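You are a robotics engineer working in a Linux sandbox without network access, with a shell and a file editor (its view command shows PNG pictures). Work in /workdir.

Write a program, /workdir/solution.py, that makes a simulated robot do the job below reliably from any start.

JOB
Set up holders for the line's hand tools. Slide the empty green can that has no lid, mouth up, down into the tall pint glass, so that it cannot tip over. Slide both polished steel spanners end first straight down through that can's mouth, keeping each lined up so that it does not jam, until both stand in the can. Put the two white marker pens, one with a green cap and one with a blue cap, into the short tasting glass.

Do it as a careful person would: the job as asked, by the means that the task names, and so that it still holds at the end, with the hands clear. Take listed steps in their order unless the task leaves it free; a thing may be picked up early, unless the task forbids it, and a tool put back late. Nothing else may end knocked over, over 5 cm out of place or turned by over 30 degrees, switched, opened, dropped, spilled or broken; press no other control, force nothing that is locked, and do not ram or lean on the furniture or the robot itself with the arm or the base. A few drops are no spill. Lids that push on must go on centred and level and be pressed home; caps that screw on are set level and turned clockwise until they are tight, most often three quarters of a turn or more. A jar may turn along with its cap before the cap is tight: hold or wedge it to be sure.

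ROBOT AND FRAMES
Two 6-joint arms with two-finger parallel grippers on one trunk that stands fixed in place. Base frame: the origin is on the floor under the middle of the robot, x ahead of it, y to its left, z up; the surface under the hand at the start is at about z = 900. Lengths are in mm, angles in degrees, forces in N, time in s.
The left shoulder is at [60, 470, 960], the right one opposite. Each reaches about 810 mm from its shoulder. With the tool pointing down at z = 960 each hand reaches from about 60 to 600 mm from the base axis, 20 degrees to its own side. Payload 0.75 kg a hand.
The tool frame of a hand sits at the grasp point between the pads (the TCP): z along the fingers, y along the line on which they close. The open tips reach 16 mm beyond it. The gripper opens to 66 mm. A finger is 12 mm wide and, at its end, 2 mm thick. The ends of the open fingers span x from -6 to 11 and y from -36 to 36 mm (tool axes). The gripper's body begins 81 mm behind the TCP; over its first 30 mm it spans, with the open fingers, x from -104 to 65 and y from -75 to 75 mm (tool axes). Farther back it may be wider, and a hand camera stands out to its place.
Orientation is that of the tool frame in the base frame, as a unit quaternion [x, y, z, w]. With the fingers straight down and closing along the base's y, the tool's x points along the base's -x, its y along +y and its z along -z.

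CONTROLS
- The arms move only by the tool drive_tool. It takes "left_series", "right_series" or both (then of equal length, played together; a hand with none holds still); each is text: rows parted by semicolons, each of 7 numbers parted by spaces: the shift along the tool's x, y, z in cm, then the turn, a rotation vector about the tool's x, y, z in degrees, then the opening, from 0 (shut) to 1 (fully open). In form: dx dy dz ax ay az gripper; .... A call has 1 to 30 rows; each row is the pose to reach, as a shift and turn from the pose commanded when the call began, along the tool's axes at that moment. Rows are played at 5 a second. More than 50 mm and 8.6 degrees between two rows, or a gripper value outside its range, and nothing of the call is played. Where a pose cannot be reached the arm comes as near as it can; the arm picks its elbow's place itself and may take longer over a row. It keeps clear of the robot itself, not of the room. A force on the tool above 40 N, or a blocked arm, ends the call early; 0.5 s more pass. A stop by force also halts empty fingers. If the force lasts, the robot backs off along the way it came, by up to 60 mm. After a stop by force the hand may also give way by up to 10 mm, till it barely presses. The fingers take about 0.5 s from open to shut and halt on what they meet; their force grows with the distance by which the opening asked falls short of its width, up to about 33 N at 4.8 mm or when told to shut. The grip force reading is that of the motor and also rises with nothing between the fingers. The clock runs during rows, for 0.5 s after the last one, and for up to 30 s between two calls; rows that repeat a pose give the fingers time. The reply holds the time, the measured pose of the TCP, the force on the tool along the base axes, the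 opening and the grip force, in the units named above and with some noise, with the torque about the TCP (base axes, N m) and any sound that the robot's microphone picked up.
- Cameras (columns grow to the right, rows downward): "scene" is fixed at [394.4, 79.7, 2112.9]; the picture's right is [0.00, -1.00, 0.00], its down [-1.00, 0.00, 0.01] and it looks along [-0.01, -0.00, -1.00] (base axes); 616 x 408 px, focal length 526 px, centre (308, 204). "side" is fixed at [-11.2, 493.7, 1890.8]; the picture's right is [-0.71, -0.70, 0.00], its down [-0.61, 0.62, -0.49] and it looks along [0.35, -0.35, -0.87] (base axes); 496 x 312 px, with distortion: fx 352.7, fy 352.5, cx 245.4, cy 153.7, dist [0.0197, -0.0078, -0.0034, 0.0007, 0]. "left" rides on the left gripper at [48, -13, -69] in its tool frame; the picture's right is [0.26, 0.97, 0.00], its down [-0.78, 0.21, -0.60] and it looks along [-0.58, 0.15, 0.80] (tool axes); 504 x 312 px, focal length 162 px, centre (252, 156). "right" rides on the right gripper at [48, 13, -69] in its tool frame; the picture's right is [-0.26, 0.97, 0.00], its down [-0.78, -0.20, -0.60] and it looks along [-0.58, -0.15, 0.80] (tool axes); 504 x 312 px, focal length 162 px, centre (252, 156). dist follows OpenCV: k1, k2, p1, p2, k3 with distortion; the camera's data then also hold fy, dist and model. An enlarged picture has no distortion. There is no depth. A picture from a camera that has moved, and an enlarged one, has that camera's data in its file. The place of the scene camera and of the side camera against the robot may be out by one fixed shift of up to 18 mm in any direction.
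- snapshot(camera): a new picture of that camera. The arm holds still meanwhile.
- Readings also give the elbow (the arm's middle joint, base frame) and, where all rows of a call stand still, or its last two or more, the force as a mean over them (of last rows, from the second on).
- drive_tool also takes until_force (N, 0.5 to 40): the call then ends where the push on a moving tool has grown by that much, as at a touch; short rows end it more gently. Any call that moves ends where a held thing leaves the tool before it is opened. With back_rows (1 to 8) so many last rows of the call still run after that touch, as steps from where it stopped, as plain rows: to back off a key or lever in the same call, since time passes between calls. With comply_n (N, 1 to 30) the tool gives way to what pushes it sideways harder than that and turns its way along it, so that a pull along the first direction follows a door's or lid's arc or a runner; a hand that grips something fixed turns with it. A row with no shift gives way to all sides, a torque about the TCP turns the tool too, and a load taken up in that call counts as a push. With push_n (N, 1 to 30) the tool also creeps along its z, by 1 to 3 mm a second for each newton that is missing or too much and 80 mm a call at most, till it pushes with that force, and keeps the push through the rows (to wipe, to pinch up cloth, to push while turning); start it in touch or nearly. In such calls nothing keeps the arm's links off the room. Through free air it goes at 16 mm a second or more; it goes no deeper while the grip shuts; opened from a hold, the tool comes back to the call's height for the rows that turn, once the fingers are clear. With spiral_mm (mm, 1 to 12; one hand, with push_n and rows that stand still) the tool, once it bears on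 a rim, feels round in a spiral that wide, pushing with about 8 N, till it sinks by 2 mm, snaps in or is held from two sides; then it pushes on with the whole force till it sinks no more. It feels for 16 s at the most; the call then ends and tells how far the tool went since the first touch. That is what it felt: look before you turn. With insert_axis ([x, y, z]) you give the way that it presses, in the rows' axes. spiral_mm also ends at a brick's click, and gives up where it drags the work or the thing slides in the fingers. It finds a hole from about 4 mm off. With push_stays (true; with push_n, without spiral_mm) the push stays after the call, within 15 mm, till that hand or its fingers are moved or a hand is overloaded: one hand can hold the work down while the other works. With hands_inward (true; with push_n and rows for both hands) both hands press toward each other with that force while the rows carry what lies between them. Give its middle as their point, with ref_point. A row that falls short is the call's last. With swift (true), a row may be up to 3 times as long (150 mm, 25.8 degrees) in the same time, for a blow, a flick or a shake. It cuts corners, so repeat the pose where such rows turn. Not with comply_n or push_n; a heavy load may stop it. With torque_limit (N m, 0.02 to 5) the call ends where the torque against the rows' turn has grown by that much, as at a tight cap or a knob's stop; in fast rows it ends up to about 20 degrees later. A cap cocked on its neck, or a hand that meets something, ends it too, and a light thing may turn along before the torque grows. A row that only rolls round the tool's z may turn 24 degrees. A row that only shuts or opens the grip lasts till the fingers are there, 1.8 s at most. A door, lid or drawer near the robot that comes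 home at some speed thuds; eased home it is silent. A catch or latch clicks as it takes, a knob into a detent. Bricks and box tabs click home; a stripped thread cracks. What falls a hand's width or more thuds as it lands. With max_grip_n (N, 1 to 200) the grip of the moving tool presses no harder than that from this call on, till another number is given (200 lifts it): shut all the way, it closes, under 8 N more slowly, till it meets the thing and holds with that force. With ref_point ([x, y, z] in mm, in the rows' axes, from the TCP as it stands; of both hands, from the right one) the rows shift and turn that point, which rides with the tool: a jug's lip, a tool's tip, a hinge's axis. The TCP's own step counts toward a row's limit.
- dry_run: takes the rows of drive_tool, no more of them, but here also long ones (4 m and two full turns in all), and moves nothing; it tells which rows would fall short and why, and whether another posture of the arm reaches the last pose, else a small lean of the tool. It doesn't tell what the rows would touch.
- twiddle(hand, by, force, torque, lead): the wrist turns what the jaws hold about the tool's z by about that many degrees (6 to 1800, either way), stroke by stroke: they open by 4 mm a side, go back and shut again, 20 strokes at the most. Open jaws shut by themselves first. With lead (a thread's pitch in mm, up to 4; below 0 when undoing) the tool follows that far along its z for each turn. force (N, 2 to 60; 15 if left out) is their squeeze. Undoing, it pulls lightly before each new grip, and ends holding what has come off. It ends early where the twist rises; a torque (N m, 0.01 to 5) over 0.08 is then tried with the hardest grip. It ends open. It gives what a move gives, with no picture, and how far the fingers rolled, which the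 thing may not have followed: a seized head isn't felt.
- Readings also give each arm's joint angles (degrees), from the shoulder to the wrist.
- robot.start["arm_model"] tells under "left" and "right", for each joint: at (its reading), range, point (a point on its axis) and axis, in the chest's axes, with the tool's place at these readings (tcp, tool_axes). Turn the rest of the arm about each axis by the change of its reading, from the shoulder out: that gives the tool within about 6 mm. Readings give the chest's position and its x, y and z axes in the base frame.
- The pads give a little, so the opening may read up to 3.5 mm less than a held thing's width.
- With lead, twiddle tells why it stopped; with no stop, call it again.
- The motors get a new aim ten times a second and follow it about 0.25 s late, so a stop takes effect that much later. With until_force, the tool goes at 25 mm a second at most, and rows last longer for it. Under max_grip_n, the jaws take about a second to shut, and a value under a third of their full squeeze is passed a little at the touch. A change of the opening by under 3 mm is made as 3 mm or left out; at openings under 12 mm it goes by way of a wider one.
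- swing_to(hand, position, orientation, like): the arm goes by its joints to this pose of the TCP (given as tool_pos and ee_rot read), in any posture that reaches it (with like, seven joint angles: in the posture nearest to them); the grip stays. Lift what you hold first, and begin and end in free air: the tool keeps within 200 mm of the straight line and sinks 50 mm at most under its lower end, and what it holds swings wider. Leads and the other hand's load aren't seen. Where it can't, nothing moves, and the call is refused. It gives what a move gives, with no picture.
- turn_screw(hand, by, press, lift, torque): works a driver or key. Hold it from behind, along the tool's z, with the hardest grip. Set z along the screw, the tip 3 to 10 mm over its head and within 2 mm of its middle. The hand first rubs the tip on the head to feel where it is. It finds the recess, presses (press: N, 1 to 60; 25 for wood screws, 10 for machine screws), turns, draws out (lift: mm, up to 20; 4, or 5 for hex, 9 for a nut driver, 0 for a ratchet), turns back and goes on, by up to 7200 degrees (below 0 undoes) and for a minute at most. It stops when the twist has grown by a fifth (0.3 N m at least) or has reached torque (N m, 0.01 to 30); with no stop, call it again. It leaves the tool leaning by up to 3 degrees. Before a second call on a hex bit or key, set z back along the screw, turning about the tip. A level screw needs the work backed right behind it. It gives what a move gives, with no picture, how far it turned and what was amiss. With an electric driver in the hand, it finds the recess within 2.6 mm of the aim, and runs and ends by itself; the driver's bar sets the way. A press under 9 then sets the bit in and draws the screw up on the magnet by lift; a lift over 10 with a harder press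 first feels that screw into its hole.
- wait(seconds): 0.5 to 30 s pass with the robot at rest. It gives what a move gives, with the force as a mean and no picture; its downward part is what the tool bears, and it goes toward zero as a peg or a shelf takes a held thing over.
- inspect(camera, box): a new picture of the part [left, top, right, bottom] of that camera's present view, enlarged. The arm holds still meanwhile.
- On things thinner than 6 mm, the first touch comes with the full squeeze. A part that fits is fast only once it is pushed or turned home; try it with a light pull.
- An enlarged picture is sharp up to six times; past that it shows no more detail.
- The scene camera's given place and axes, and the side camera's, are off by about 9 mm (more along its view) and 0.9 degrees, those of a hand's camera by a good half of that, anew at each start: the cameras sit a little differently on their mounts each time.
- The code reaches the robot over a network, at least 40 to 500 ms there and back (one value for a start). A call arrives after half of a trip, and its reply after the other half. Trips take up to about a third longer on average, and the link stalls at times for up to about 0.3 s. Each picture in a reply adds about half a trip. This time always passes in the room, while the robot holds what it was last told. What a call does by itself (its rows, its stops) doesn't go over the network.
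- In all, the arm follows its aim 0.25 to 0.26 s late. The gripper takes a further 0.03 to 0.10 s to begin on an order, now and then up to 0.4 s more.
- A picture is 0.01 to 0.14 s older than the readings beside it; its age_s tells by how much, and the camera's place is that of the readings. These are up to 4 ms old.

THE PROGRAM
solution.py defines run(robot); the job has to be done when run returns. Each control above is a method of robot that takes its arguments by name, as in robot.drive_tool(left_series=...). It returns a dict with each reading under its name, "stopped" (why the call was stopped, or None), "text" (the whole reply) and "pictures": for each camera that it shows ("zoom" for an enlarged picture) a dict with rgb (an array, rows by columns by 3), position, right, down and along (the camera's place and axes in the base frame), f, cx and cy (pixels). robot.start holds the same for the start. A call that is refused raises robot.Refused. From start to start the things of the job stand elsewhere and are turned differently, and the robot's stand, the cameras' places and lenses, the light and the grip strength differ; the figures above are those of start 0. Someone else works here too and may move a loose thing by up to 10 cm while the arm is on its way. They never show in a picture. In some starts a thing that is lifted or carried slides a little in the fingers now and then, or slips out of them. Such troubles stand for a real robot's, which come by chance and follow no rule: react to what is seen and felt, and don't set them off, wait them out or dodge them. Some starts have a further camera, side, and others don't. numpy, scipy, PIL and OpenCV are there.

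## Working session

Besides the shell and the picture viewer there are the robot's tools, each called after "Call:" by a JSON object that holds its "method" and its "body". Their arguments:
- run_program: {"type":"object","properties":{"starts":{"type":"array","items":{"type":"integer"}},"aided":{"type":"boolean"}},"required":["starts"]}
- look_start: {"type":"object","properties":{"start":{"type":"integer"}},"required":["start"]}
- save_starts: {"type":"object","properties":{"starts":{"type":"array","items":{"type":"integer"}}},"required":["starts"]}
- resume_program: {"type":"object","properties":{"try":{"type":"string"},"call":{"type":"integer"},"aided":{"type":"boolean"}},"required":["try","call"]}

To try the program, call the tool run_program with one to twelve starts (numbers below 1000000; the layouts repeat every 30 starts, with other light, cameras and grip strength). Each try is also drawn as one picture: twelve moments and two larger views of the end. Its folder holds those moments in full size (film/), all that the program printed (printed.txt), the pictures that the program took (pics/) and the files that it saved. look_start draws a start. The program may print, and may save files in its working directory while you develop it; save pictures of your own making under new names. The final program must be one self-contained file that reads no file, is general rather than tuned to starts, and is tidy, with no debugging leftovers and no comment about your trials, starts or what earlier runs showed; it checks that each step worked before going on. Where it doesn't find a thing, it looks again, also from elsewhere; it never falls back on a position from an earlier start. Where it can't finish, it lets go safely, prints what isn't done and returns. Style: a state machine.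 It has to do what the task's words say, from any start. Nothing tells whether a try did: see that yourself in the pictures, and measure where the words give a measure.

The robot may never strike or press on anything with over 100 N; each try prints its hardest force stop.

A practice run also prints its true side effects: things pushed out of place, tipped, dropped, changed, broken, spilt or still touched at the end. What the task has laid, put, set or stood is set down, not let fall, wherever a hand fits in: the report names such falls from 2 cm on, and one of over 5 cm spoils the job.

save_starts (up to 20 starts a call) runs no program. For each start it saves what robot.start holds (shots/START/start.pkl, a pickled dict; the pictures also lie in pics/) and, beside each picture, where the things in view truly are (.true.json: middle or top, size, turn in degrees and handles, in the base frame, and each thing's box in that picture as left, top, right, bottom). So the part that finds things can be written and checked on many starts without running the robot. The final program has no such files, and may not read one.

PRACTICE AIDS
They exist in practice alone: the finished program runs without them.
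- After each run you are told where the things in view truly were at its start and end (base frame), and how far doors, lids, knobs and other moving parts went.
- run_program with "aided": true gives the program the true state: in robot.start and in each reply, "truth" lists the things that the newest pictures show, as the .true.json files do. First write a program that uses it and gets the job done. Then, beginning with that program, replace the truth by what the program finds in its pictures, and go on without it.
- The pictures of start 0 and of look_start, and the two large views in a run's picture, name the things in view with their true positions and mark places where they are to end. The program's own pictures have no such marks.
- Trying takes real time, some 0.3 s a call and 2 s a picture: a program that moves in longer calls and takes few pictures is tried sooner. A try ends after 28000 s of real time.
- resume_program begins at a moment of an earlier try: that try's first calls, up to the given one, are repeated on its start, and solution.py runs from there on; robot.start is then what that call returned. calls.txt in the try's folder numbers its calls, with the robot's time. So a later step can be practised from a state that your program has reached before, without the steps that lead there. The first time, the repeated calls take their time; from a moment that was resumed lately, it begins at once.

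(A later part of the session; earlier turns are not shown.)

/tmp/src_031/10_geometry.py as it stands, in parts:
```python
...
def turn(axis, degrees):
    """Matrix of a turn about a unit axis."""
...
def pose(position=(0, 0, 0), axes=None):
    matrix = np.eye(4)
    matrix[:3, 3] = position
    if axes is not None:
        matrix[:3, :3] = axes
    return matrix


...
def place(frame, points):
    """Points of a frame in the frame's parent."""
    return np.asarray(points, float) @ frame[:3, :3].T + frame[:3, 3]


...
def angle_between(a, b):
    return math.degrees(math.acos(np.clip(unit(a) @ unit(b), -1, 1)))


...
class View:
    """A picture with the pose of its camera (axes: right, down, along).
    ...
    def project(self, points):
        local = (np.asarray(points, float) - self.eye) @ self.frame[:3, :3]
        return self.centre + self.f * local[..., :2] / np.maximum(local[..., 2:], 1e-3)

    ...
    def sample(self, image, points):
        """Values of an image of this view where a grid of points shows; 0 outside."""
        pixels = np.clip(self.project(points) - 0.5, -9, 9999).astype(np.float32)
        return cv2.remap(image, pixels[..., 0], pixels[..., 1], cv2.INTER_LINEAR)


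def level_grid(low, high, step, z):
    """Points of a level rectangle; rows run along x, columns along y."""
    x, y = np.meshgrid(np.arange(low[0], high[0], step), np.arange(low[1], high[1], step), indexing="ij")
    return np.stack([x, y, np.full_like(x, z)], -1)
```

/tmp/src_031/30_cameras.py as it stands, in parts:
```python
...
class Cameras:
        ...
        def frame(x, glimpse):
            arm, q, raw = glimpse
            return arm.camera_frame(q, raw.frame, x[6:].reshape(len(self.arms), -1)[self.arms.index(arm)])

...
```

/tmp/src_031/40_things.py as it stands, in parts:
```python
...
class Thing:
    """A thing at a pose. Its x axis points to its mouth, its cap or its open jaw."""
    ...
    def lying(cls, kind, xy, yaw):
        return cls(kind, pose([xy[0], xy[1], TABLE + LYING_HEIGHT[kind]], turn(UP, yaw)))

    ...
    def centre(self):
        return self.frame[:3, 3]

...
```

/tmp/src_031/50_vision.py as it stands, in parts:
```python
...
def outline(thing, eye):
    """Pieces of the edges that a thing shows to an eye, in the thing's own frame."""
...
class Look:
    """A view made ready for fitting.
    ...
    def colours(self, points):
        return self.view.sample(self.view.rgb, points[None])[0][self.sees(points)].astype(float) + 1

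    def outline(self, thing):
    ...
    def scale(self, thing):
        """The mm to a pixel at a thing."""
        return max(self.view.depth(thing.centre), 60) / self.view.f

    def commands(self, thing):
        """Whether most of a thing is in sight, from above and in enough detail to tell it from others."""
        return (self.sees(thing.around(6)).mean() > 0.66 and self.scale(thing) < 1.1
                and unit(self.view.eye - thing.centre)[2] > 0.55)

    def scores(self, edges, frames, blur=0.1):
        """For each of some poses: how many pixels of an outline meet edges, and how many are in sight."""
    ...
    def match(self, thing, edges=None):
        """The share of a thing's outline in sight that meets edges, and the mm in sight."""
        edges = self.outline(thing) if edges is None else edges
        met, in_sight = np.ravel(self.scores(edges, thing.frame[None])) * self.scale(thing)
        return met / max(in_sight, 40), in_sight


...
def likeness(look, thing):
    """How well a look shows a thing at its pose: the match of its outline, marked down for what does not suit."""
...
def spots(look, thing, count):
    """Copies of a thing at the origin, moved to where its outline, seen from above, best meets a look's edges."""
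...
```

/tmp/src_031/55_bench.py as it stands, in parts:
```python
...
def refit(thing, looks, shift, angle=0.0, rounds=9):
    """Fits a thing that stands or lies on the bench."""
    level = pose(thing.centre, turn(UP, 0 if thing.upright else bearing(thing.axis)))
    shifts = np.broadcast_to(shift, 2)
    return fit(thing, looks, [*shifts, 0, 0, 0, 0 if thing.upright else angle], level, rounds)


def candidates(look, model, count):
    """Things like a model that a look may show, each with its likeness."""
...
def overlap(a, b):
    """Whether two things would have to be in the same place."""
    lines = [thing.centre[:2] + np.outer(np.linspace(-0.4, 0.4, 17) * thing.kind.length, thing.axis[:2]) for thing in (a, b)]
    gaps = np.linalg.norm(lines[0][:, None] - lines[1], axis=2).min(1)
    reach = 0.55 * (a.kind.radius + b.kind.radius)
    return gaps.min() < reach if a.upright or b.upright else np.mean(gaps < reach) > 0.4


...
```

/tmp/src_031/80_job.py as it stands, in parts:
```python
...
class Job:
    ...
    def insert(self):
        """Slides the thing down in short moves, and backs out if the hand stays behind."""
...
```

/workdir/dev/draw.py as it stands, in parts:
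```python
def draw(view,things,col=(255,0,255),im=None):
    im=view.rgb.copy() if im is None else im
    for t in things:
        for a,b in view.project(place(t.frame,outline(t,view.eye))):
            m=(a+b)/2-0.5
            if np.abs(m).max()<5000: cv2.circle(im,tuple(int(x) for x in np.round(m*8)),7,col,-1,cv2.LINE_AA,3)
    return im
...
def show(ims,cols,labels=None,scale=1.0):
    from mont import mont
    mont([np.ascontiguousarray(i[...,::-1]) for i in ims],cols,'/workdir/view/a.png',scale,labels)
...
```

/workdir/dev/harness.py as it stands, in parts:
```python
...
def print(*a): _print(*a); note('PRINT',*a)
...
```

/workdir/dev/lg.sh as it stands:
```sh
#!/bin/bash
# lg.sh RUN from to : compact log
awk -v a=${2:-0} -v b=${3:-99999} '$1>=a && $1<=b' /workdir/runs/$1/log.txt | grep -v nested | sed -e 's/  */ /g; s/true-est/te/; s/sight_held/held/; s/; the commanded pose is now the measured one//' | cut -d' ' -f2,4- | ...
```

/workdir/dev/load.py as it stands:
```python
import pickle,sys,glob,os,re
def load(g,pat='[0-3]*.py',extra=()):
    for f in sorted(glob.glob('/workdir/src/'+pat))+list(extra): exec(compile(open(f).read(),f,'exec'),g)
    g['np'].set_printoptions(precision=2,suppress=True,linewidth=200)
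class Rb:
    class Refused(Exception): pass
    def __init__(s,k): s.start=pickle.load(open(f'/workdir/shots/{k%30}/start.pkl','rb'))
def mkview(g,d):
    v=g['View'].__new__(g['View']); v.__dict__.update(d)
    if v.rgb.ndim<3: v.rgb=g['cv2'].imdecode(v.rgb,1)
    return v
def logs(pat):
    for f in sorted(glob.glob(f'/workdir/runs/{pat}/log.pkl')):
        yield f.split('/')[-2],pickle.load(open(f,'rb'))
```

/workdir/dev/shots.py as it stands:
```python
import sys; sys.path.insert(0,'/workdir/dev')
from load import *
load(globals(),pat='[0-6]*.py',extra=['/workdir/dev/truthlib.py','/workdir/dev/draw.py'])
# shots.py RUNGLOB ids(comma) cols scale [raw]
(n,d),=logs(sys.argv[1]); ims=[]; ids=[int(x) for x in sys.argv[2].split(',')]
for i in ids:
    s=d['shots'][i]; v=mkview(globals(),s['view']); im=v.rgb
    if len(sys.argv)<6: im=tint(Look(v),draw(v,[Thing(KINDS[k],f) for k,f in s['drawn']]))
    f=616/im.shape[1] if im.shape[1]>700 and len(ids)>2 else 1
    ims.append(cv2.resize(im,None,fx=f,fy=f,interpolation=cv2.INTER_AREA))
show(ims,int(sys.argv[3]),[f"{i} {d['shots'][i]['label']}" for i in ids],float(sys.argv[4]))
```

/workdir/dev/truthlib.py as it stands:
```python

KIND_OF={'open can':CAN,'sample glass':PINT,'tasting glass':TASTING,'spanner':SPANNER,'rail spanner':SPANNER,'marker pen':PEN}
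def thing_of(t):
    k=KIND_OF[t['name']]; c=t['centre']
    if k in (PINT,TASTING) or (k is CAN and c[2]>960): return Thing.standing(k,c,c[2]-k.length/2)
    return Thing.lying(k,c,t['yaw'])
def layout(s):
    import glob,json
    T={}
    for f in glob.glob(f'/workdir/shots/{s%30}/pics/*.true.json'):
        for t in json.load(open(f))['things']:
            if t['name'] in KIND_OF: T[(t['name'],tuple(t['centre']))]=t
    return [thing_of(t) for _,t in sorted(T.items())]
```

```bash
cd /workdir && dev/lg.sh 031_start41 100 280 | cut -c1-220; dev/lg.sh 031_start41 440 530 | cut -c1-220
```

```text
106 held [9, 10, 11, 12] can m[0.38, 0.46, 0.52, 0.36] d[1.2 0.2 1.7] a1 te [-2.9 -1.5 -1.7] tilt 1
106 sight [10, 11] pin m[0.45, 0.59] d[0. 0. 0.] a0 te [-1.8 -2.4 0.4] tilt 0
106 off [array([-0., -1., -0.]), array([ -0., -1., -24.])] cost 1.3 drop 0
111 held [13, 14, 15, 16] can m[0.38, 0.52, 0.54, 0.39] d[ 0.8 -0.1 0.7] a1 te [-1.9 -1.7 -0.1] tilt 1
111 sight [14, 15] pin m[0.44, 0.61] d[0. 0. 0.] a0 te [-1.8 -2.4 0.4] tilt 0
111 off [array([ 0., 1., 24.]), array([0., 1., 0.])] cost 1.2 drop 0
111 ALIGN yaw -49 lane [0. 0. 0.] drop 0 cost 1.2 wrist 18 look 84
123 INSERT lags [-3, -2, -3, 0, -2, -1, -1, -1, 0, -2, -2, -1] op 58.4 miss [-0.4 0.3 -1.4]
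126 RELEASE 
130 sight [17, 18] can m[0.37, 0.48] d[-0.8 -0.6 0.5] a0 te [-1. -1.8 -0.1] tilt 1
130 VERIFY 
141 search 19 [('tas', 0.73), ('pen', 0.68), ('pen', 0.58), ('spa', 0.58), ('spa', 0.42), ('pin', 0.56), ('can', 0.55)] missing []
141 SURVEY 
141 PEER 
141 CHOOSE spanner left top -1 pitch 82 cost 0.1 down 8
144 sight [20] spa m[0.51] d[0.4 1.4 0. ] a1 te [-0.3 -2. -0.5] tilt 1
149 sight [21] spa m[0.5] d[ 0.2 -0.1 0. ] a0 te [-0.5 -1.9 -0.5] tilt 1
152 APPROACH miss [ 0.9 -0.3 -0.4] op 40.0 F [0.4, -0.4, -5.6]
154 GRASP miss [-1.3 -0.4 -4.6] op 17.9 F [1.3, 0.5, -5.9]
159 sight [22, 23] can m[0.42, 0.48] d[ 0. -0.1 1.2] a0 te [-1.6 -2. -1.3] tilt 1
162 CARRY yaw -49 lane [0. 0. 0.] drop 0 cost 0.5 wrist 30 look 84
166 held [24, 25, 26, 27] spa m[0.62, 0.4, 0.1, 0.4] d[ 0.3 -1.6 2.2] a0 te [-3.3 -1.7 -2.4] tilt 91
166 sight [25, 26] can m[0.44, 0.49] d[0. 0. 0.] a0 te [-1.6 -2.1 -1.3] tilt 1
166 off [array([-0., 1., -8.]), array([ -0., 1., -32.])] cost 0.7 drop 2
176 held [28, 29, 30, 31] spa m[0.68, 0.47, 0.12, 0.44] d[ 0.1 -0.9 0.5] a1 te [-3.4 -2.3 0.3] tilt 90
176 sight [29, 30] can m[0.43, 0.49] d[0. 0. 0.] a0 te [-1.6 -2.1 -1.3] tilt 1
176 off [array([ 1., -3., 29.]), array([ 1., -2., 5.])] cost 0.5 drop 0
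176 ALIGN yaw -49 lane [0. 0. 0.] drop 0 cost 0.5 wrist 26 look 84
178 PRINT spanner: it met something on its way down
180 INSERT lags [-4, -9, -6, -4] op 17.9 miss [ 1. -1.7 -3.8]
185 sight [32, 33] can m[0.35, 0.47] d[0. 0. 0.] a0 te [-1.6 -2.1 -1.3] tilt 1
185 CARRY yaw -49 lane [0. 0. 0.] drop 0 cost 0.5 wrist 32 look 69
189 held [34, 35, 36, 37] spa m[0.0, 0.42, 0.15, 0.43] d[-0. -1.3 0.7] a1 te [-3.2 -2.3 -0.1] tilt 90
189 sight [35, 36] can m[0.39, 0.48] d[0. 0. 0.] a0 te [-1.6 -2.1 -1.3] tilt 1
189 off [array([ 2., -0., -6.]), array([ 2., 0., -30.])] cost 0.5 drop 0
199 held [38, 39, 40, 41] spa m[0.0, 0.47, 0.13, 0.44] d[-0. -1.1 -0.2] a1 te [-2.4 -2. 0.4] tilt 90
199 sight [39, 40] can m[0.41, 0.48] d[0. 0. 0.] a0 te [-1.6 -2.1 -1.3] tilt 1
199 off [array([ 1., 0., 24.]), array([ 1., 0., -0.])] cost 0.5 drop 0
199 ALIGN yaw -49 lane [0. 0. 0.] drop 0 cost 0.5 wrist 27 look 69
216 INSERT lags [0, -2, -2, 4, 1, 1, 2, -1, -1, 0, 0, 1, -2, -3, -1, -3, -2] op 17.9 miss [ 0.5 -1.6 -2.6]
219 RELEASE 
223 sight [42, 43] can m[0.42, 0.44] d[ 0.1 -0.7 0.8] a0 te [-1.7 -1.3 -2. ] tilt 1
223 PRINT spanner: it is not seen in its holder
223 VERIFY 
234 search 44 [('tas', 0.73), ('pen', 0.68), ('pen', 0.57), ('spa', 0.42), ('pin', 0.56), ('can', 0.52)] missing ['spanner']
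234 SURVEY 
242 search 45 [('tas', 0.0), ('pen', 0.47), ('pen', 0.47), ('spa', 0.02), ('pin', 0.26), ('can', 0.39), ('spa', 0.39)] missing []
244 SEARCH 
244 PEER 
244 CHOOSE spanner left top 1 pitch 66 cost 6.7 down 24
248 sight [46] NONE spanner
249 sight [47] NONE spanner
249 PRINT approach: the spanner is no longer where it was
249 APPROACH miss [-2.8 0.6 -9.8] op 65.9 F [-0.6, 7.4, -2.7]
251 RECOVER 
263 search 48 [('tas', 0.73), ('pen', 0.68), ('pen', 0.58), ('spa', 0.41), ('pin', 0.56), ('can', 0.51)] missing ['spanner']
263 SURVEY 
271 search 49 [('tas', 0.0), ('pen', 0.42), ('pen', 0.44), ('spa', -0.01), ('pin', 0.25), ('can', 0.35), ('spa', 0.39)] missing []
273 SEARCH 
273 PEER 
273 CHOOSE spanner left top 1 pitch 66 cost 6.7 down 24
277 sight [50] NONE spanner
278 sight [51] NONE spanner
278 PRINT approach: the spanner is no longer where it was
278 APPROACH miss [-3.1 0.5 -9.6] op 65.9 F [-4.5, 19.7, -7.2]
280 RECOVER 
445 search 73 [('tas', 0.0), ('pen', 0.45), ('pen', 0.45), ('spa', 0.03), ('pin', 0.21), ('can', 0.37), ('spa', 0.39)] missing []
447 SEARCH 
447 PEER 
447 CHOOSE pen right top 1 pitch 90 cost 0.0 down 0
450 sight [74] pen m[0.74] d[-0.3 -0.8 0. ] a0 te [-1.1 0.6 0. ] tilt 0
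455 sight [75] pen m[0.68] d[0. 0. 0.] a0 te [-1.1 0.6 0. ] tilt 0
459 APPROACH miss [-1.3 -0.6 -2.9] op 37.9 F [-3.9, -2.5, -0.9]
461 GRASP miss [-0.6 0.7 -1.8] op 19.0 F [-2.0, -2.5, -6.0]
466 sight [76, 77] tas m[0.56, 0.66] d[ 0. -0. -0.3] a0 te [-2.6 -2.2 0.3] tilt 0
469 CARRY yaw 51 lane [0. 0. 0.] drop 0 cost 0.5 wrist 25 look -82
473 held [78, 79, 80, 81] pen m[0.66, 0.74, 0.56, 0.59] d[-1.2 -0.2 0.3] a0 te [-1.9 -3.3 1.1] tilt 91
473 sight [79, 80] tas m[0.56, 0.67] d[0. 0. 0.] a0 te [-2.6 -2.2 0.3] tilt 0
473 off [array([ -0., 1., -13.]), array([ -0., 1., -37.])] cost 0.5 drop 0
480 held [82, 83, 84, 85] pen m[0.6, 0.72, 0.62, 0.61] d[-1.2 -0.2 -0.1] a0 te [-1.7 -2.6 1.3] tilt 90
480 sight [83, 84] tas m[0.55, 0.66] d[0. 0. 0.] a0 te [-2.6 -2.2 0.3] tilt 0
480 off [array([ 0., -1., -1.]), array([ 0., -1., -25.])] cost 0.5 drop 0
489 held [86, 87, 88, 89] pen m[0.65, 0.7, 0.61, 0.58] d[-0.8 -0.3 0.2] a0 te [-1.8 -3.1 0.5] tilt 90
489 sight [87, 88] tas m[0.55, 0.65] d[0. 0. 0.] a0 te [-2.6 -2.2 0.3] tilt 0
489 off [array([-0., 1., 23.]), array([-0., 1., -1.])] cost 0.5 drop 0
489 ALIGN yaw 51 lane [0. 0. 0.] drop 0 cost 0.5 wrist 28 look -82
500 INSERT lags [0, 0, 0, -1, 0, 1, 0, -1, -1, 0, -3] op 19.0 miss [-2.4 1.5 -2.8]
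503 RELEASE 
507 sight [90, 91] tas m[0.54, 0.65] d[-0. 0. -0.3] a0 te [-2.5 -2.2 0.6] tilt 0
507 pens_in [90, 91] pen m[0.6, 0.69] top[ 27.1 -30.3 51.2] te [-2.2 -3.8 2. ] tilt 94
507 VERIFY 
518 sight [92] NONE spanner
518 search 92 [('pen', 0.68), ('spa', 0.42), ('pin', 0.56), ('tas', 0.66), ('can', 0.51)] missing ['spanner']
518 SURVEY 
526 search 93 [('pen', 0.4), ('spa', 0.05), ('pin', 0.24), ('tas', 0.0), ('can', 0.38), ('spa', 0.4)] missing []
528 SEARCH 
528 PEER 
528 CHOOSE 
528 PRINT not done: 2 spanner(s) not in the can; 1 pen(s) not in the tasting glass
528 FINISH 
```

```bash
cd /workdir && python3 - <<'E'
import sys; sys.path.insert(0,'/workdir/dev')
from load import *
(n,d),=logs('031_start41')
for k,f in d['shots'][93]['drawn']: print(k,f[:3,3].round(),f[:3,0].round(2))
print([(t['name'],t['centre']) for t in d['shots'][93]['truth'][:8]])
E
python3 dev/shots.py 031_start41 45,46,47,92 2 1.0
```

```text
pen [ 375. -120.  909.] [ 1.   -0.06  0.  ]
spanner [ 610. -339.  904.] [1.   0.02 0.  ]
pint glass [544. 107. 975.] [0. 0. 1.]
tasting glass [569. -55. 945.] [0. 0. 1.]
can [ 544.  107. 1026.] [-0.01 -0.01  1.  ]
spanner [ 355. -104.  904.] [-1.    0.08  0.  ]
pen [586. -72. 977.] [ 0.14 -0.19  0.97]
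[('open can', [542.0, 105.0, 1024.0]), ('sample glass', [542.0, 105.0, 975.0]), ('spanner', [547.0, 97.0, 1037.0]), ('rail spanner', [341.0, 324.0, 904.0]), ('marker pen', [584.0, -76.0, 979.0]), ('tasting glass', [566.0, -57.0, 946.0]), ('marker pen', [372.0, -122.0, 909.0]), ('can tab', [535.0, -619.0, 1054.0])]
```

View /workdir/view/a.png

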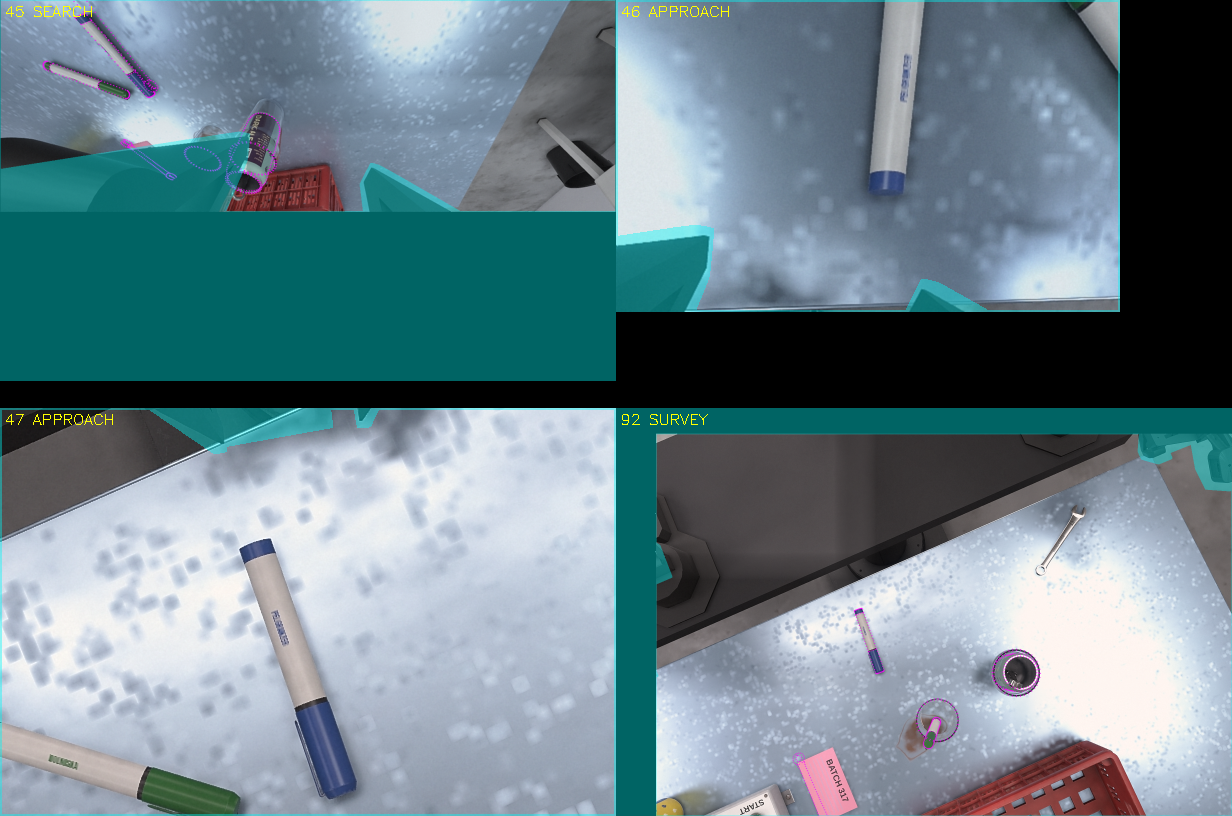

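```bash
cd /workdir && cat dev/findtest.py; cat > /tmp/t.py <<'E'
import sys; sys.path.insert(0,'/workdir/dev')
from load import *
load(globals(),pat='[0-6]*.py',extra=['/workdir/dev/truthlib.py','/workdir/dev/draw.py'])
(n,d),=logs('031_start41')
for i in (0,92):
    s=d['shots'][i]; v=mkview(globals(),s['view']); L=Look(v); print(s['label'],v.rgb.shape)
    sp=spots(L,Thing.lying(SPANNER,(0,0),0),24)
    print([(tuple(t.centre[:2].round()),L.commands(t)) for t in sp])
    for sc,t in candidates(L,Thing.lying(SPANNER,(0,0),0),24)[:6]:
        edges=outline(t,v.eye); x,y=edges[:,0,:2].T
        parts=[x>60,x<-64,(abs(x)<60)&(y>0),(abs(x)<60)&(y<0)]
        print(round(sc,2),t.centre,L.match(t),[np.round(L.match(t,edges[p]),2) for p in parts])
p=v.project(np.array([341,324,904.])).astype(int); q=v.project(np.array([610,-339,904.])).astype(int)
show([v.rgb[max(0,p[1]-130):p[1]+130,p[0]-130:p[0]+130],v.rgb[q[1]-130:q[1]+130,q[0]-130:q[0]+130]],2,['a','b'],2)
E
python3 /tmp/t.py
```

```text
import sys; sys.path.insert(0,'/workdir/dev')
from heldtest import *
for n,d in logs(sys.argv[1]):
    if not isinstance(d,dict) or not d.get('shots') or not d.get('truth0'): continue
    s=d['shots'][0]; v=mkview(globals(),s['view']); v.screens=getattr(v,'screens',[])
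    if v.rgb.shape[1]<1500: continue
    b=Bench(); t0=time.time(); b.search(v,b.missing()); L=Look(v)
    T=[thing_of(t) for t in (s.get('truth0') or d['truth0']) if t['name'] in KIND_OF]
    print(n,round(time.time()-t0,1),[(t.kind.name[:3],round(float(likeness(L,t)),2),round(min(np.linalg.norm(t.centre-u.centre) for u in T if u.kind is t.kind))) for t in b.free],[k.name for k in b.missing()])
SURVEY (1224, 1848, 3)
[((np.float64(442.0), np.float64(343.0)), np.True_), ((np.float64(444.0), np.float64(364.0)), np.True_), ((np.float64(342.0), np.float64(325.0)), np.True_), ((np.float64(608.0), np.float64(-338.0)), np.True_), ((np.float64(374.0), np.float64(-240.0)), np.True_), ((np.float64(772.0), np.float64(100.0)), np.True_), ((np.float64(756.0), np.float64(80.0)), np.True_), ((np.float64(756.0), np.float64(33.0)), np.True_), ((np.float64(772.0), np.float64(143.0)), np.True_), ((np.float64(756.0), np.float64(58.0)), np.True_), ((np.float64(626.0), np.float64(-338.0)), np.False_), ((np.float64(756.0), np.float64(44.0)), np.True_), ((np.float64(756.0), np.float64(105.0)), np.True_), ((np.float64(756.0), np.float64(91.0)), np.True_), ((np.float64(772.0), np.float64(55.0)), np.True_), ((np.float64(570.0), np.float64(-338.0)), np.True_), ((np.float64(772.0), np.float64(71.0)), np.True_), ((np.float64(772.0), np.float64(166.0)), np.True_), ((np.float64(756.0), np.float64(12.0)), np.True_), ((np.float64(756.0), np.float64(136.0)), np.True_), ((np.float64(772.0), np.float64(123.0)), np.True_), ((np.float64(786.0), np.float64(141.0)), np.True_), ((np.float64(772.0), np.float64(35.0)), np.True_), ((np.float64(786.0), np.float64(80.0)), np.True_)]
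0.57 [440.85 342.69 904.5 ] (np.float64(0.5749206580540145), np.float64(501.77010305884966)) [array([  0.48, 111.04]), array([  0.24, 131.19]), array([  0.76, 125.81]), array([  0.8, 122.7])]
0.57 [440.85 342.66 904.5 ] (np.float64(0.5748957939590277), np.float64(501.76943307218465)) [array([  0.49, 111.04]), array([  0.24, 131.19]), array([  0.76, 125.81]), array([  0.8, 122.7])]
0.42 [ 610.44 -339.11  904.5 ] (np.float64(0.46068888697217963), np.float64(340.9327550530934)) [array([0., 0.]), array([  0.14, 123.15]), array([  0.5 , 111.78]), array([ 0.82, 99.15])]
0.27 [342.67 326.03 904.5 ] (np.float64(0.49776311070392326), np.float64(495.2028017818722)) [array([  0.21, 112.93]), array([  0.36, 127.4 ]), array([  0.79, 123.55]), array([  0.59, 120.47])]
0.17 [786.49  78.46 904.5 ] (np.float64(0.30816949207161226), np.float64(498.1124222734039)) [array([  0.13, 112.83]), array([  0.09, 124.95]), array([  0.63, 126.21]), array([  0.35, 123.07])]
0.15 [ 594.75 -338.15  904.5 ] (np.float64(0.33645482511524777), np.float64(390.94070828170544)) [array([ 0.  , 11.53]), array([  0.05, 122.98]), array([  0.36, 128.18]), array([  0.66, 117.03])]
SURVEY (1224, 1848, 3)
[((np.float64(342.0), np.float64(325.0)), np.True_), ((np.float64(608.0), np.float64(-338.0)), np.True_), ((np.float64(772.0), np.float64(100.0)), np.True_), ((np.float64(772.0), np.float64(143.0)), np.True_), ((np.float64(756.0), np.float64(78.0)), np.True_), ((np.float64(756.0), np.float64(105.0)), np.True_), ((np.float64(626.0), np.float64(-338.0)), np.False_), ((np.float64(756.0), np.float64(33.0)), np.True_), ((np.float64(756.0), np.float64(91.0)), np.True_), ((np.float64(756.0), np.float64(136.0)), np.True_), ((np.float64(756.0), np.float64(58.0)), np.True_), ((np.float64(772.0), np.float64(55.0)), np.True_),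 ((np.float64(772.0), np.float64(166.0)), np.True_), ((np.float64(772.0), np.float64(71.0)), np.True_), ((np.float64(756.0), np.float64(44.0)), np.True_), ((np.float64(572.0), np.float64(-338.0)), np.True_), ((np.float64(772.0), np.float64(123.0)), np.True_), ((np.float64(772.0), np.float64(37.0)), np.True_), ((np.float64(786.0), np.float64(138.0)), np.True_), ((np.float64(786.0), np.float64(80.0)), np.True_), ((np.float64(759.0), np.float64(-1.0)), np.True_), ((np.float64(772.0), np.float64(15.0)), np.True_), ((np.float64(756.0), np.float64(156.0)), np.True_), ((np.float64(756.0), np.float64(-14.0)), np.True_)]
0.42 [ 610.47 -339.1   904.5 ] (np.float64(0.46060602999317424), np.float64(340.92703629041205)) [array([0., 0.]), array([  0.14, 123.15]), array([  0.51, 111.78]), array([ 0.82, 99.14])]
0.28 [342.69 325.94 904.5 ] (np.float64(0.4969184193179813), np.float64(495.20161105041086)) [array([  0.21, 112.93]), array([  0.36, 127.4 ]), array([  0.79, 123.56]), array([  0.59, 120.48])]
0.16 [786.42  58.22 904.5 ] (np.float64(0.31754721044303663), np.float64(476.7592584200344)) [array([ 0.17, 84.21]), array([  0.05, 130.36]), array([  0.59, 127.92]), array([  0.4 , 123.23])]
0.15 [786.18 140.8  904.5 ] (np.float64(0.2958603191523035), np.float64(503.0108830124575)) [array([  0.12, 113.01]), array([  0.12, 130.11]), array([  0.71, 125.97]), array([  0.22, 122.88])]
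0.1 [ 597.   -339.26  904.5 ] (np.float64(0.3677467662416563), np.float64(370.3083148269138)) [array([-0.  ,  0.48]), array([  0.03, 123.07]), array([  0.73, 116.6 ]), array([  0.39, 123.34])]
0.0 [772.72 100.57 904.5 ] (np.float64(0.257465986984118), np.float64(497.5755683620122)) [array([  0.06, 112.66]), array([  0.04, 124.74]), array([  0.31, 126.13]), array([  0.59, 122.99])]
```

View /workdir/view/a.png

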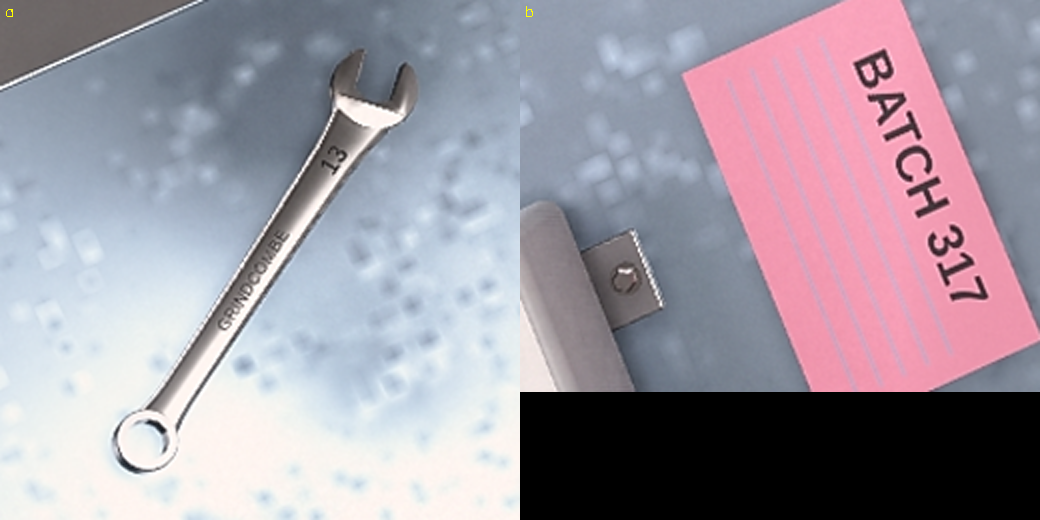

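```bash
cd /workdir && cat > /tmp/t.py <<'E'
import sys; sys.path.insert(0,'/workdir/dev')
from load import *
load(globals(),pat='[0-6]*.py',extra=['/workdir/dev/truthlib.py','/workdir/dev/draw.py'])
(n,d),=logs('031_start41')
s=d['shots'][92]; v=mkview(globals(),s['view']); L=Look(v)
spot=spots(L,Thing.lying(SPANNER,(0,0),0),24)[0]
ims=[];labs=[]
for way in [np.eye(3),turn(UP,180),turn(EX,180),turn(EY,180)]:
    t=refit(Thing(spot.kind, spot.frame @ pose(axes=way)), [L], (10,3), 2, 6)
    edges=outline(t,v.eye); x,y=edges[:,0,:2].T
    parts=[x>60,x<-64,(abs(x)<60)&(y>0),(abs(x)<60)&(y<0)]
    print(round(likeness(L,t),2),t.centre,np.round(L.match(t),2),[np.round(L.match(t,edges[p])[0],2) for p in parts])
    p=v.project(np.array([341,324,904.])).astype(int)-120
    c=cv2.resize(v.rgb[p[1]:p[1]+240,p[0]:p[0]+240],None,fx=3,fy=3,interpolation=cv2.INTER_CUBIC)
    w=View(c,v.frame,v.f*3,(v.centre-p)*3)
    ims.append(draw(w,[t])); labs.append(str(len(ims)))
show(ims,2,labs,0.8)
E
python3 /tmp/t.py
```

```text
0.28 [342.69 325.94 904.5 ] [  0.5 495.2] [np.float64(0.21), np.float64(0.36), np.float64(0.79), np.float64(0.59)]
0.08 [345.6  321.45 904.5 ] [  0.31 497.35] [np.float64(0.07), np.float64(0.08), np.float64(0.32), np.float64(0.78)]
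0.09 [342.91 325.68 904.5 ] [  0.47 495.5 ] [np.float64(0.07), np.float64(0.36), np.float64(0.6), np.float64(0.82)]
0.24 [342.26 326.74 904.5 ] [  0.31 495.79] [np.float64(0.18), np.float64(0.1), np.float64(0.67), np.float64(0.31)]
```

View /workdir/view/a.png

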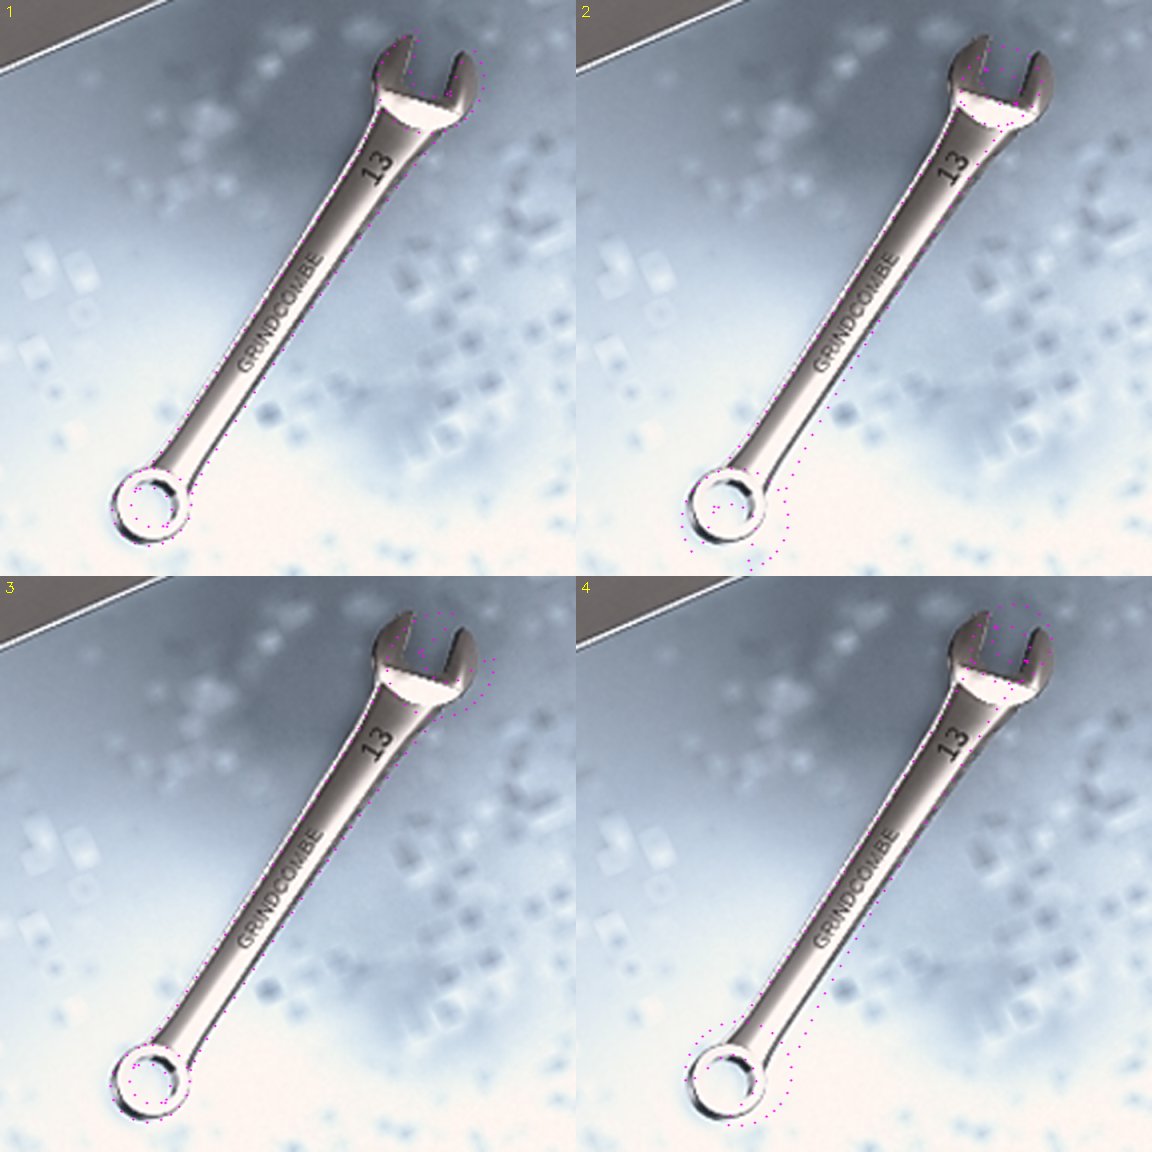

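```bash
cd /workdir && cat dev/truthlib.py; du -sh runs; ls runs | cut -d_ -f1 | uniq -c | tr '\n' ' '; cat > /tmp/t.py <<'E'
import sys; sys.path.insert(0,'/workdir/dev')
from load import *
for n,d in logs('*'):
    if not isinstance(d,dict) or not d.get('shots'): continue
    k=[(i,s['label']) for i,s in enumerate(d['shots']) if s['label'] in('SURVEY','SEARCH') and s.get('truth')]
    print(n,len(k),sum(l=='SEARCH' for _,l in k),end=' | ')
E
python3 /tmp/t.py
```

```text
KIND_OF={'open can':CAN,'sample glass':PINT,'tasting glass':TASTING,'spanner':SPANNER,'rail spanner':SPANNER,'marker pen':PEN}
def thing_of(t):
    k=KIND_OF[t['name']]; c=t['centre']
    if k in (PINT,TASTING) or (k is CAN and c[2]>960): return Thing.standing(k,c,c[2]-k.length/2)
    return Thing.lying(k,c,t['yaw'])
def layout(s):
    import glob,json
    T={}
    for f in glob.glob(f'/workdir/shots/{s%30}/pics/*.true.json'):
        for t in json.load(open(f))['things']:
            if t['name'] in KIND_OF: T[(t['name'],tuple(t['centre']))]=t
    return [thing_of(t) for _,t in sorted(T.items())]
4.6G	runs
      1 003       1 004       3 005       2 006       1 007       1 008       1 009       2 010       1 011       1 012       1 013       1 014       1 015       1 016       1 017       2 018       3 019       1 020       1 021       1 022       4 023      12 024       3 025      12 026       1 027       1 028       1 029       1 030      12 031       1 032       1 033 008_start0 0 0 | 009_start0 0 0 | 011_start6 0 0 | 013_start6 0 0 | 014_start6 0 0 | 015_start6 0 0 | 016_start6 0 0 | 017_start6 0 0 | 018_start6 0 0 | 019_start1 0 0 | 019_start3 0 0 | 019_start8 0 0 | 021_start3 1 0 | 022_start3 50 37 | 023_start2 6 0 | 023_start4 13 5 | 023_start5 6 0 | 023_start7 6 0 | 024_start10 6 0 | 024_start11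 8 0 | 024_start12 21 12 | 024_start13 7 0 | 024_start14 7 0 | 024_start15 7 0 | 024_start16 7 0 | 024_start17 6 0 | 024_start21 10 0 | 024_start25 6 0 | 024_start8 7 0 | 024_start9 7 0 | 025_start11 5 0 | 025_start17 9 0 | 025_start9 6 0 | 026_start0 7 0 | 026_start1 6 0 | 026_start18 6 0 | 026_start19 7 0 | 026_start20 6 0 | 026_start22 7 0 | 026_start23 4 0 | 026_start24 7 0 | 026_start26 7 0 | 026_start27 6 0 | 026_start28 15 1 | 026_start6 6 0 | 028_start11 4 0 | 029_start23 3 0 | 030_start11 4 0 | 031_start29 7 0 | 031_start32 3 0 | 031_start34 7 0 | 031_start38 10 0 | 031_start41 20 9 | 031_start42 6 0 | 031_start44 6 0 | 031_start47 6 0 | 031_start51 6 0 | 031_start53 6 0 | 031_start55 6 0 | 031_start58 6 0 | 
```

```bash
cd /workdir && df -h . | tail -1; cat > dev/spanset.py <<'E'
"""spanset.py RUNGLOB : candidates for spanners with features -> /tmp/span/*.pkl"""
import sys; sys.path.insert(0,'/workdir/dev')
from load import *
load(globals(),pat='[0-6]*.py',extra=['/workdir/dev/truthlib.py'])
os.makedirs('/tmp/span',exist_ok=True)
SH=np.array([(a,b) for a in np.arange(-2,2.1,.5) for b in np.arange(-2,2.1,.5)])
for pat in sys.argv[1:]:
  for n,d in logs(pat):
    if os.path.exists(f'/tmp/span/{n}.pkl') or not d.get('shots'): continue
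    sv=[i for i,s in enumerate(d['shots']) if s['label']=='SURVEY' and s.get('truth')]
    se=[i for i,s in enumerate(d['shots']) if s['label']=='SEARCH' and s.get('truth')]
    out=[]
    for i in sv[:1]+sv[2:3]+se[:4]:
        s=d['shots'][i]; v=mkview(globals(),s['view'])
        known=[Thing(KINDS[k],f) for k,f in s['drawn']] if 'KINDS' in globals() else [Thing({x.name:x for x in COUNT}[k],f) for k,f in s['drawn']]
        L=Look(v,[t for t in known if t.kind is CAN])
        T=[thing_of(t) for t in s['truth'] if KIND_OF.get(t['name']) is SPANNER and t['centre'][2]<912]
        cands=[]
        for spot in spots(L,Thing.lying(SPANNER,(0,0),0),24):
            ways=[]
            for way in [np.eye(3),turn(UP,180),turn(EX,180),turn(EY,180)]:
                t=refit(Thing(spot.kind, spot.frame @ pose(axes=way)), [L], (10,3), 2, 6)
                edges=outline(t,v.eye); x,y=edges[:,0,:2].T
                parts=[x>60,x<-64,(abs(x)<60)&(y>0),(abs(x)<60)&(y<0)]
                fr=np.array([t.frame@pose([a,b,0]) for a,b in SH])
                sc=np.array([L.scores(edges[p],fr) for p in parts])*L.scale(t)
                steel=L.colours(np.linspace(t.end(-0.7), t.end(0.6), 20))
                ways.append(dict(frame=t.frame,sc=sc,old=likeness(L,t),share=L.match(t)[0],grey=np.median(steel.min(1)/steel.max(1)) if len(steel)>5 else 1,
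                    near=min([np.linalg.norm(t.centre-u.centre) for u in T]+[999]),ang=min([(np.linalg.norm(t.centre-u.centre),angle_between(t.axis,u.axis)) for u in T]+[(999,0)])[1],
                    clash=any(overlap(t,o) for o in known if o.kind is not SPANNER),scale=L.scale(t)))
            cands.append(dict(commands=L.commands(spot),ways=ways))
        out.append(dict(run=n,shot=i,label=s['label'],hand=v.eye[2]<1800,cands=cands,true=[(u.centre,L.commands(u)) for u in T]))
    pickle.dump(out,open(f'/tmp/span/{n}.pkl','wb')); print(n,len(out),flush=True)
E
export OMP_NUM_THREADS=1 OPENBLAS_NUM_THREADS=1; (timeout 560 python3 dev/spanset.py '031_*' '023_*' '022_*' > /tmp/s1.txt 2>&1 &  timeout 560 python3 dev/spanset.py '026_*' '024_*' > /tmp/s2.txt 2>&1; wait); cat /tmp/s1.txt /tmp/s2.txt | tr '\n' ' '
```

```text
/dev/vda        252G  6.2G   76G   8% /
031_start29 2 031_start32 2 031_start34 2 031_start38 2 031_start41 6 031_start42 2 031_start44 2 031_start47 2 031_start51 2 031_start53 2 031_start55 2 031_start58 2 023_start2 2 023_start4 6 023_start5 2 023_start7 2 022_start3 6 026_start0 2 026_start1 2 026_start18 2 026_start19 2 026_start20 2 026_start22 2 026_start23 2 026_start24 2 026_start26 2 026_start27 2 026_start28 3 026_start6 2 024_start10 2 024_start11 2 024_start12 6 024_start13 2 024_start14 2 024_start15 2 024_start16 2 024_start17 2 024_start21 2 024_start25 2 024_start8 2 024_start9 2 
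```

```bash
cd /workdir && cat > dev/spaneval.py <<'E'
import pickle,glob,numpy as np
np.set_printoptions(precision=2,suppress=True,linewidth=200)
SH=np.array([(a,b) for a in np.arange(-2,2.1,.5) for b in np.arange(-2,2.1,.5)])
D=[v for f in sorted(glob.glob('/tmp/span/*.pkl')) for v in pickle.load(open(f,'rb'))]
def parts(w,r):
    sel=np.abs(SH).max(1)<=r+1e-6
    met,ins=w['sc'][:,0],w['sc'][:,1]
    return (met/np.maximum(ins,40))[:,sel].max(1), ins[:,40]
def ev(name,f,show=6):
    tr,fa,wrong=[],[],[]
    for v in D:
        found=set()
        for c in v['cands']:
            if not c['commands']: continue
            sc=[f(w) if w['grey']>=0.6 else 0 for w in c['ways']]; k=int(np.argmax(sc)); w=c['ways'][k]
            if w['near']<16 and min(w['ang'],180-w['ang'])<8:
                if w['ang']>90: wrong.append((round(sc[k],2),v['run'],v['shot']))
                else: tr.append((round(sc[k],2),v['run'],v['shot'],v['hand'],tuple(w['frame'][:2,3].round(-1)),parts(w,1)))
            elif not w['clash'] and w['near']>45: fa.append((round(sc[k],2),v['run'],v['shot'],v['hand'],tuple(int(x) for x in w['frame'][:2,3]),parts(w,1)))
    best={}
    for t in tr: best[t[1:3]+t[4]]=max(best.get(t[1:3]+t[4],t),t,key=lambda t:t[0])
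    tr=sorted(best.values(),key=lambda t:t[0]); fa.sort(key=lambda t:-t[0])
    print(name,'n',len(tr),sum(c for v in D for _,c in v['true']),len(fa),'true',[t[0] for t in tr[:8]],'false',[t[0] for t in fa[:8]],'wrong',wrong)
    for t in tr[:show]+fa[:show]: print('   ',*t[:4],[int(x) for x in t[4]],t[5][0],t[5][1].round())
if __name__=='__main__':
    ev('old',lambda w:float(w['old']))
    for r in (0,0.5,1,1.5):
        ev(f'geo{r}',lambda w:float(np.prod(np.maximum(parts(w,r)[0],0.01))**0.25),0)
        ev(f'heads{r}',lambda w:float(np.prod(np.maximum(parts(w,r)[0][:2],0.01))**0.5),0)
E
python3 dev/spaneval.py
```

```text
old n 132 131 1847 true [0.1, 0.27, 0.3, 0.31, 0.31, 0.34, 0.35, 0.35] false [0.42, 0.42, 0.4, 0.4, 0.39, 0.39, 0.39, 0.39] wrong []
    0.1 024_start13 0 False [450, 320] [0.11 0.09 0.66 0.51] [113. 128. 129. 123.]
    0.27 031_start41 0 False [340, 330] [0.26 0.36 0.82 0.61] [113. 127. 124. 120.]
    0.3 031_start41 44 False [340, 330] [0.27 0.35 0.81 0.59] [113. 127. 124. 120.]
    0.31 023_start7 0 False [320, 310] [0.24 0.31 0.83 0.64] [108. 130. 117. 114.]
    0.31 031_start51 0 False [370, 150] [0.42 0.37 0.77 0.53] [111. 124. 125. 122.]
    0.34 023_start4 21 False [330, 190] [0.35 0.38 0.77 0.76] [113. 124. 125. 122.]
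    0.42 031_start41 0 False [610, -339] [0.   0.16 0.55 0.87] [  0. 123. 112.  99.]
    0.42 031_start41 44 False [610, -339] [0.   0.16 0.55 0.87] [  0. 123. 112.  99.]
    0.4 031_start41 57 True [351, -103] [0.   0.16 0.51 0.48] [  0. 126. 182. 170.]
    0.4 031_start41 57 True [351, -103] [0.   0.16 0.52 0.48] [  0. 126. 182. 169.]
    0.39 031_start41 45 True [355, -103] [0.06 0.19 0.45 0.5 ] [  6. 125. 191. 189.]
    0.39 031_start41 45 True [351, -103] [0.   0.17 0.5  0.47] [  0. 126. 182. 175.]
geo0 n 131 131 1848 true [0.31, 0.32, 0.36, 0.36, 0.37, 0.37, 0.38, 0.38] false [0.29, 0.28, 0.28, 0.27, 0.27, 0.27, 0.27, 0.27] wrong [(0.2, '024_start13', 0)]
heads0 n 132 131 1851 true [0.07, 0.2, 0.21, 0.22, 0.23, 0.23, 0.23, 0.24] false [0.25, 0.25, 0.24, 0.24, 0.21, 0.21, 0.2, 0.2] wrong []
geo0.5 n 131 131 1848 true [0.34, 0.35, 0.38, 0.38, 0.39, 0.4, 0.41, 0.41] false [0.3, 0.29, 0.28, 0.28, 0.28, 0.28, 0.28, 0.28] wrong [(0.23, '024_start13', 0)]
heads0.5 n 132 131 1851 true [0.09, 0.23, 0.24, 0.24, 0.25, 0.25, 0.27, 0.27] false [0.26, 0.25, 0.25, 0.24, 0.22, 0.21, 0.21, 0.21] wrong []
geo1 n 131 131 1849 true [0.36, 0.37, 0.38, 0.38, 0.41, 0.41, 0.42, 0.42] false [0.31, 0.3, 0.3, 0.3, 0.3, 0.29, 0.29, 0.29] wrong [(0.24, '024_start13', 0)]
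heads1 n 132 131 1851 true [0.1, 0.23, 0.24, 0.26, 0.26, 0.27, 0.27, 0.27] false [0.26, 0.25, 0.25, 0.25, 0.22, 0.21, 0.21, 0.21] wrong []
geo1.5 n 131 131 1851 true [0.37, 0.38, 0.4, 0.41, 0.41, 0.43, 0.44, 0.44] false [0.31, 0.31, 0.31, 0.3, 0.3, 0.3, 0.3, 0.3] wrong [(0.25, '024_start13', 0)]
heads1.5 n 132 131 1851 true [0.1, 0.23, 0.24, 0.26, 0.26, 0.27, 0.27, 0.27] false [0.26, 0.25, 0.25, 0.25, 0.22, 0.21, 0.21, 0.21] wrong []
```

```bash
cd /workdir && cat > /tmp/t.py <<'E'
import sys; sys.path.insert(0,'/workdir/dev')
from load import *
from spaneval import D,parts
load(globals(),pat='[0-6]*.py',extra=['/workdir/dev/truthlib.py','/workdir/dev/draw.py'])
f=lambda w:float(np.prod(np.maximum(parts(w,1)[0],0.01))**0.25)
tr,fa=[],[]
for v in D:
    for c in v['cands']:
        if not c['commands']: continue
        sc=[f(w) if w['grey']>=0.6 else 0 for w in c['ways']]; k=int(np.argmax(sc)); w=c['ways'][k]
        if w['near']<16 and min(w['ang'],180-w['ang'])<8: tr.append((sc[k],v['run'],v['shot'],w))
        elif not w['clash'] and w['near']>45: fa.append((sc[k],v['run'],v['shot'],w))
tr.sort(key=lambda t:t[0]); fa.sort(key=lambda t:-t[0])
def uniq(l,n):
    o=[]
    for t in l:
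        if not any(t[1]==u[1] and np.linalg.norm(t[3]['frame'][:2,3]-u[3]['frame'][:2,3])<40 for u in o): o.append(t)
    return o[:n]
ims=[];labs=[]
for sc,run,shot,w in uniq(tr,8)+uniq(fa,22):
    (n,d),=logs(run); v=mkview(globals(),d['shots'][shot]['view'])
    g=level_grid((-110,-45),(110,45),0.6,0); im=v.sample(v.rgb,place(w['frame'],g)).transpose(1,0,2).copy()
    ims.append(im); labs.append(f"{sc:.2f} {run[4:]} {shot} {w['frame'][:2,3].astype(int)}")
show(ims,3,labs,1.0)
E
python3 /tmp/t.py
```

```text
(no output)
```

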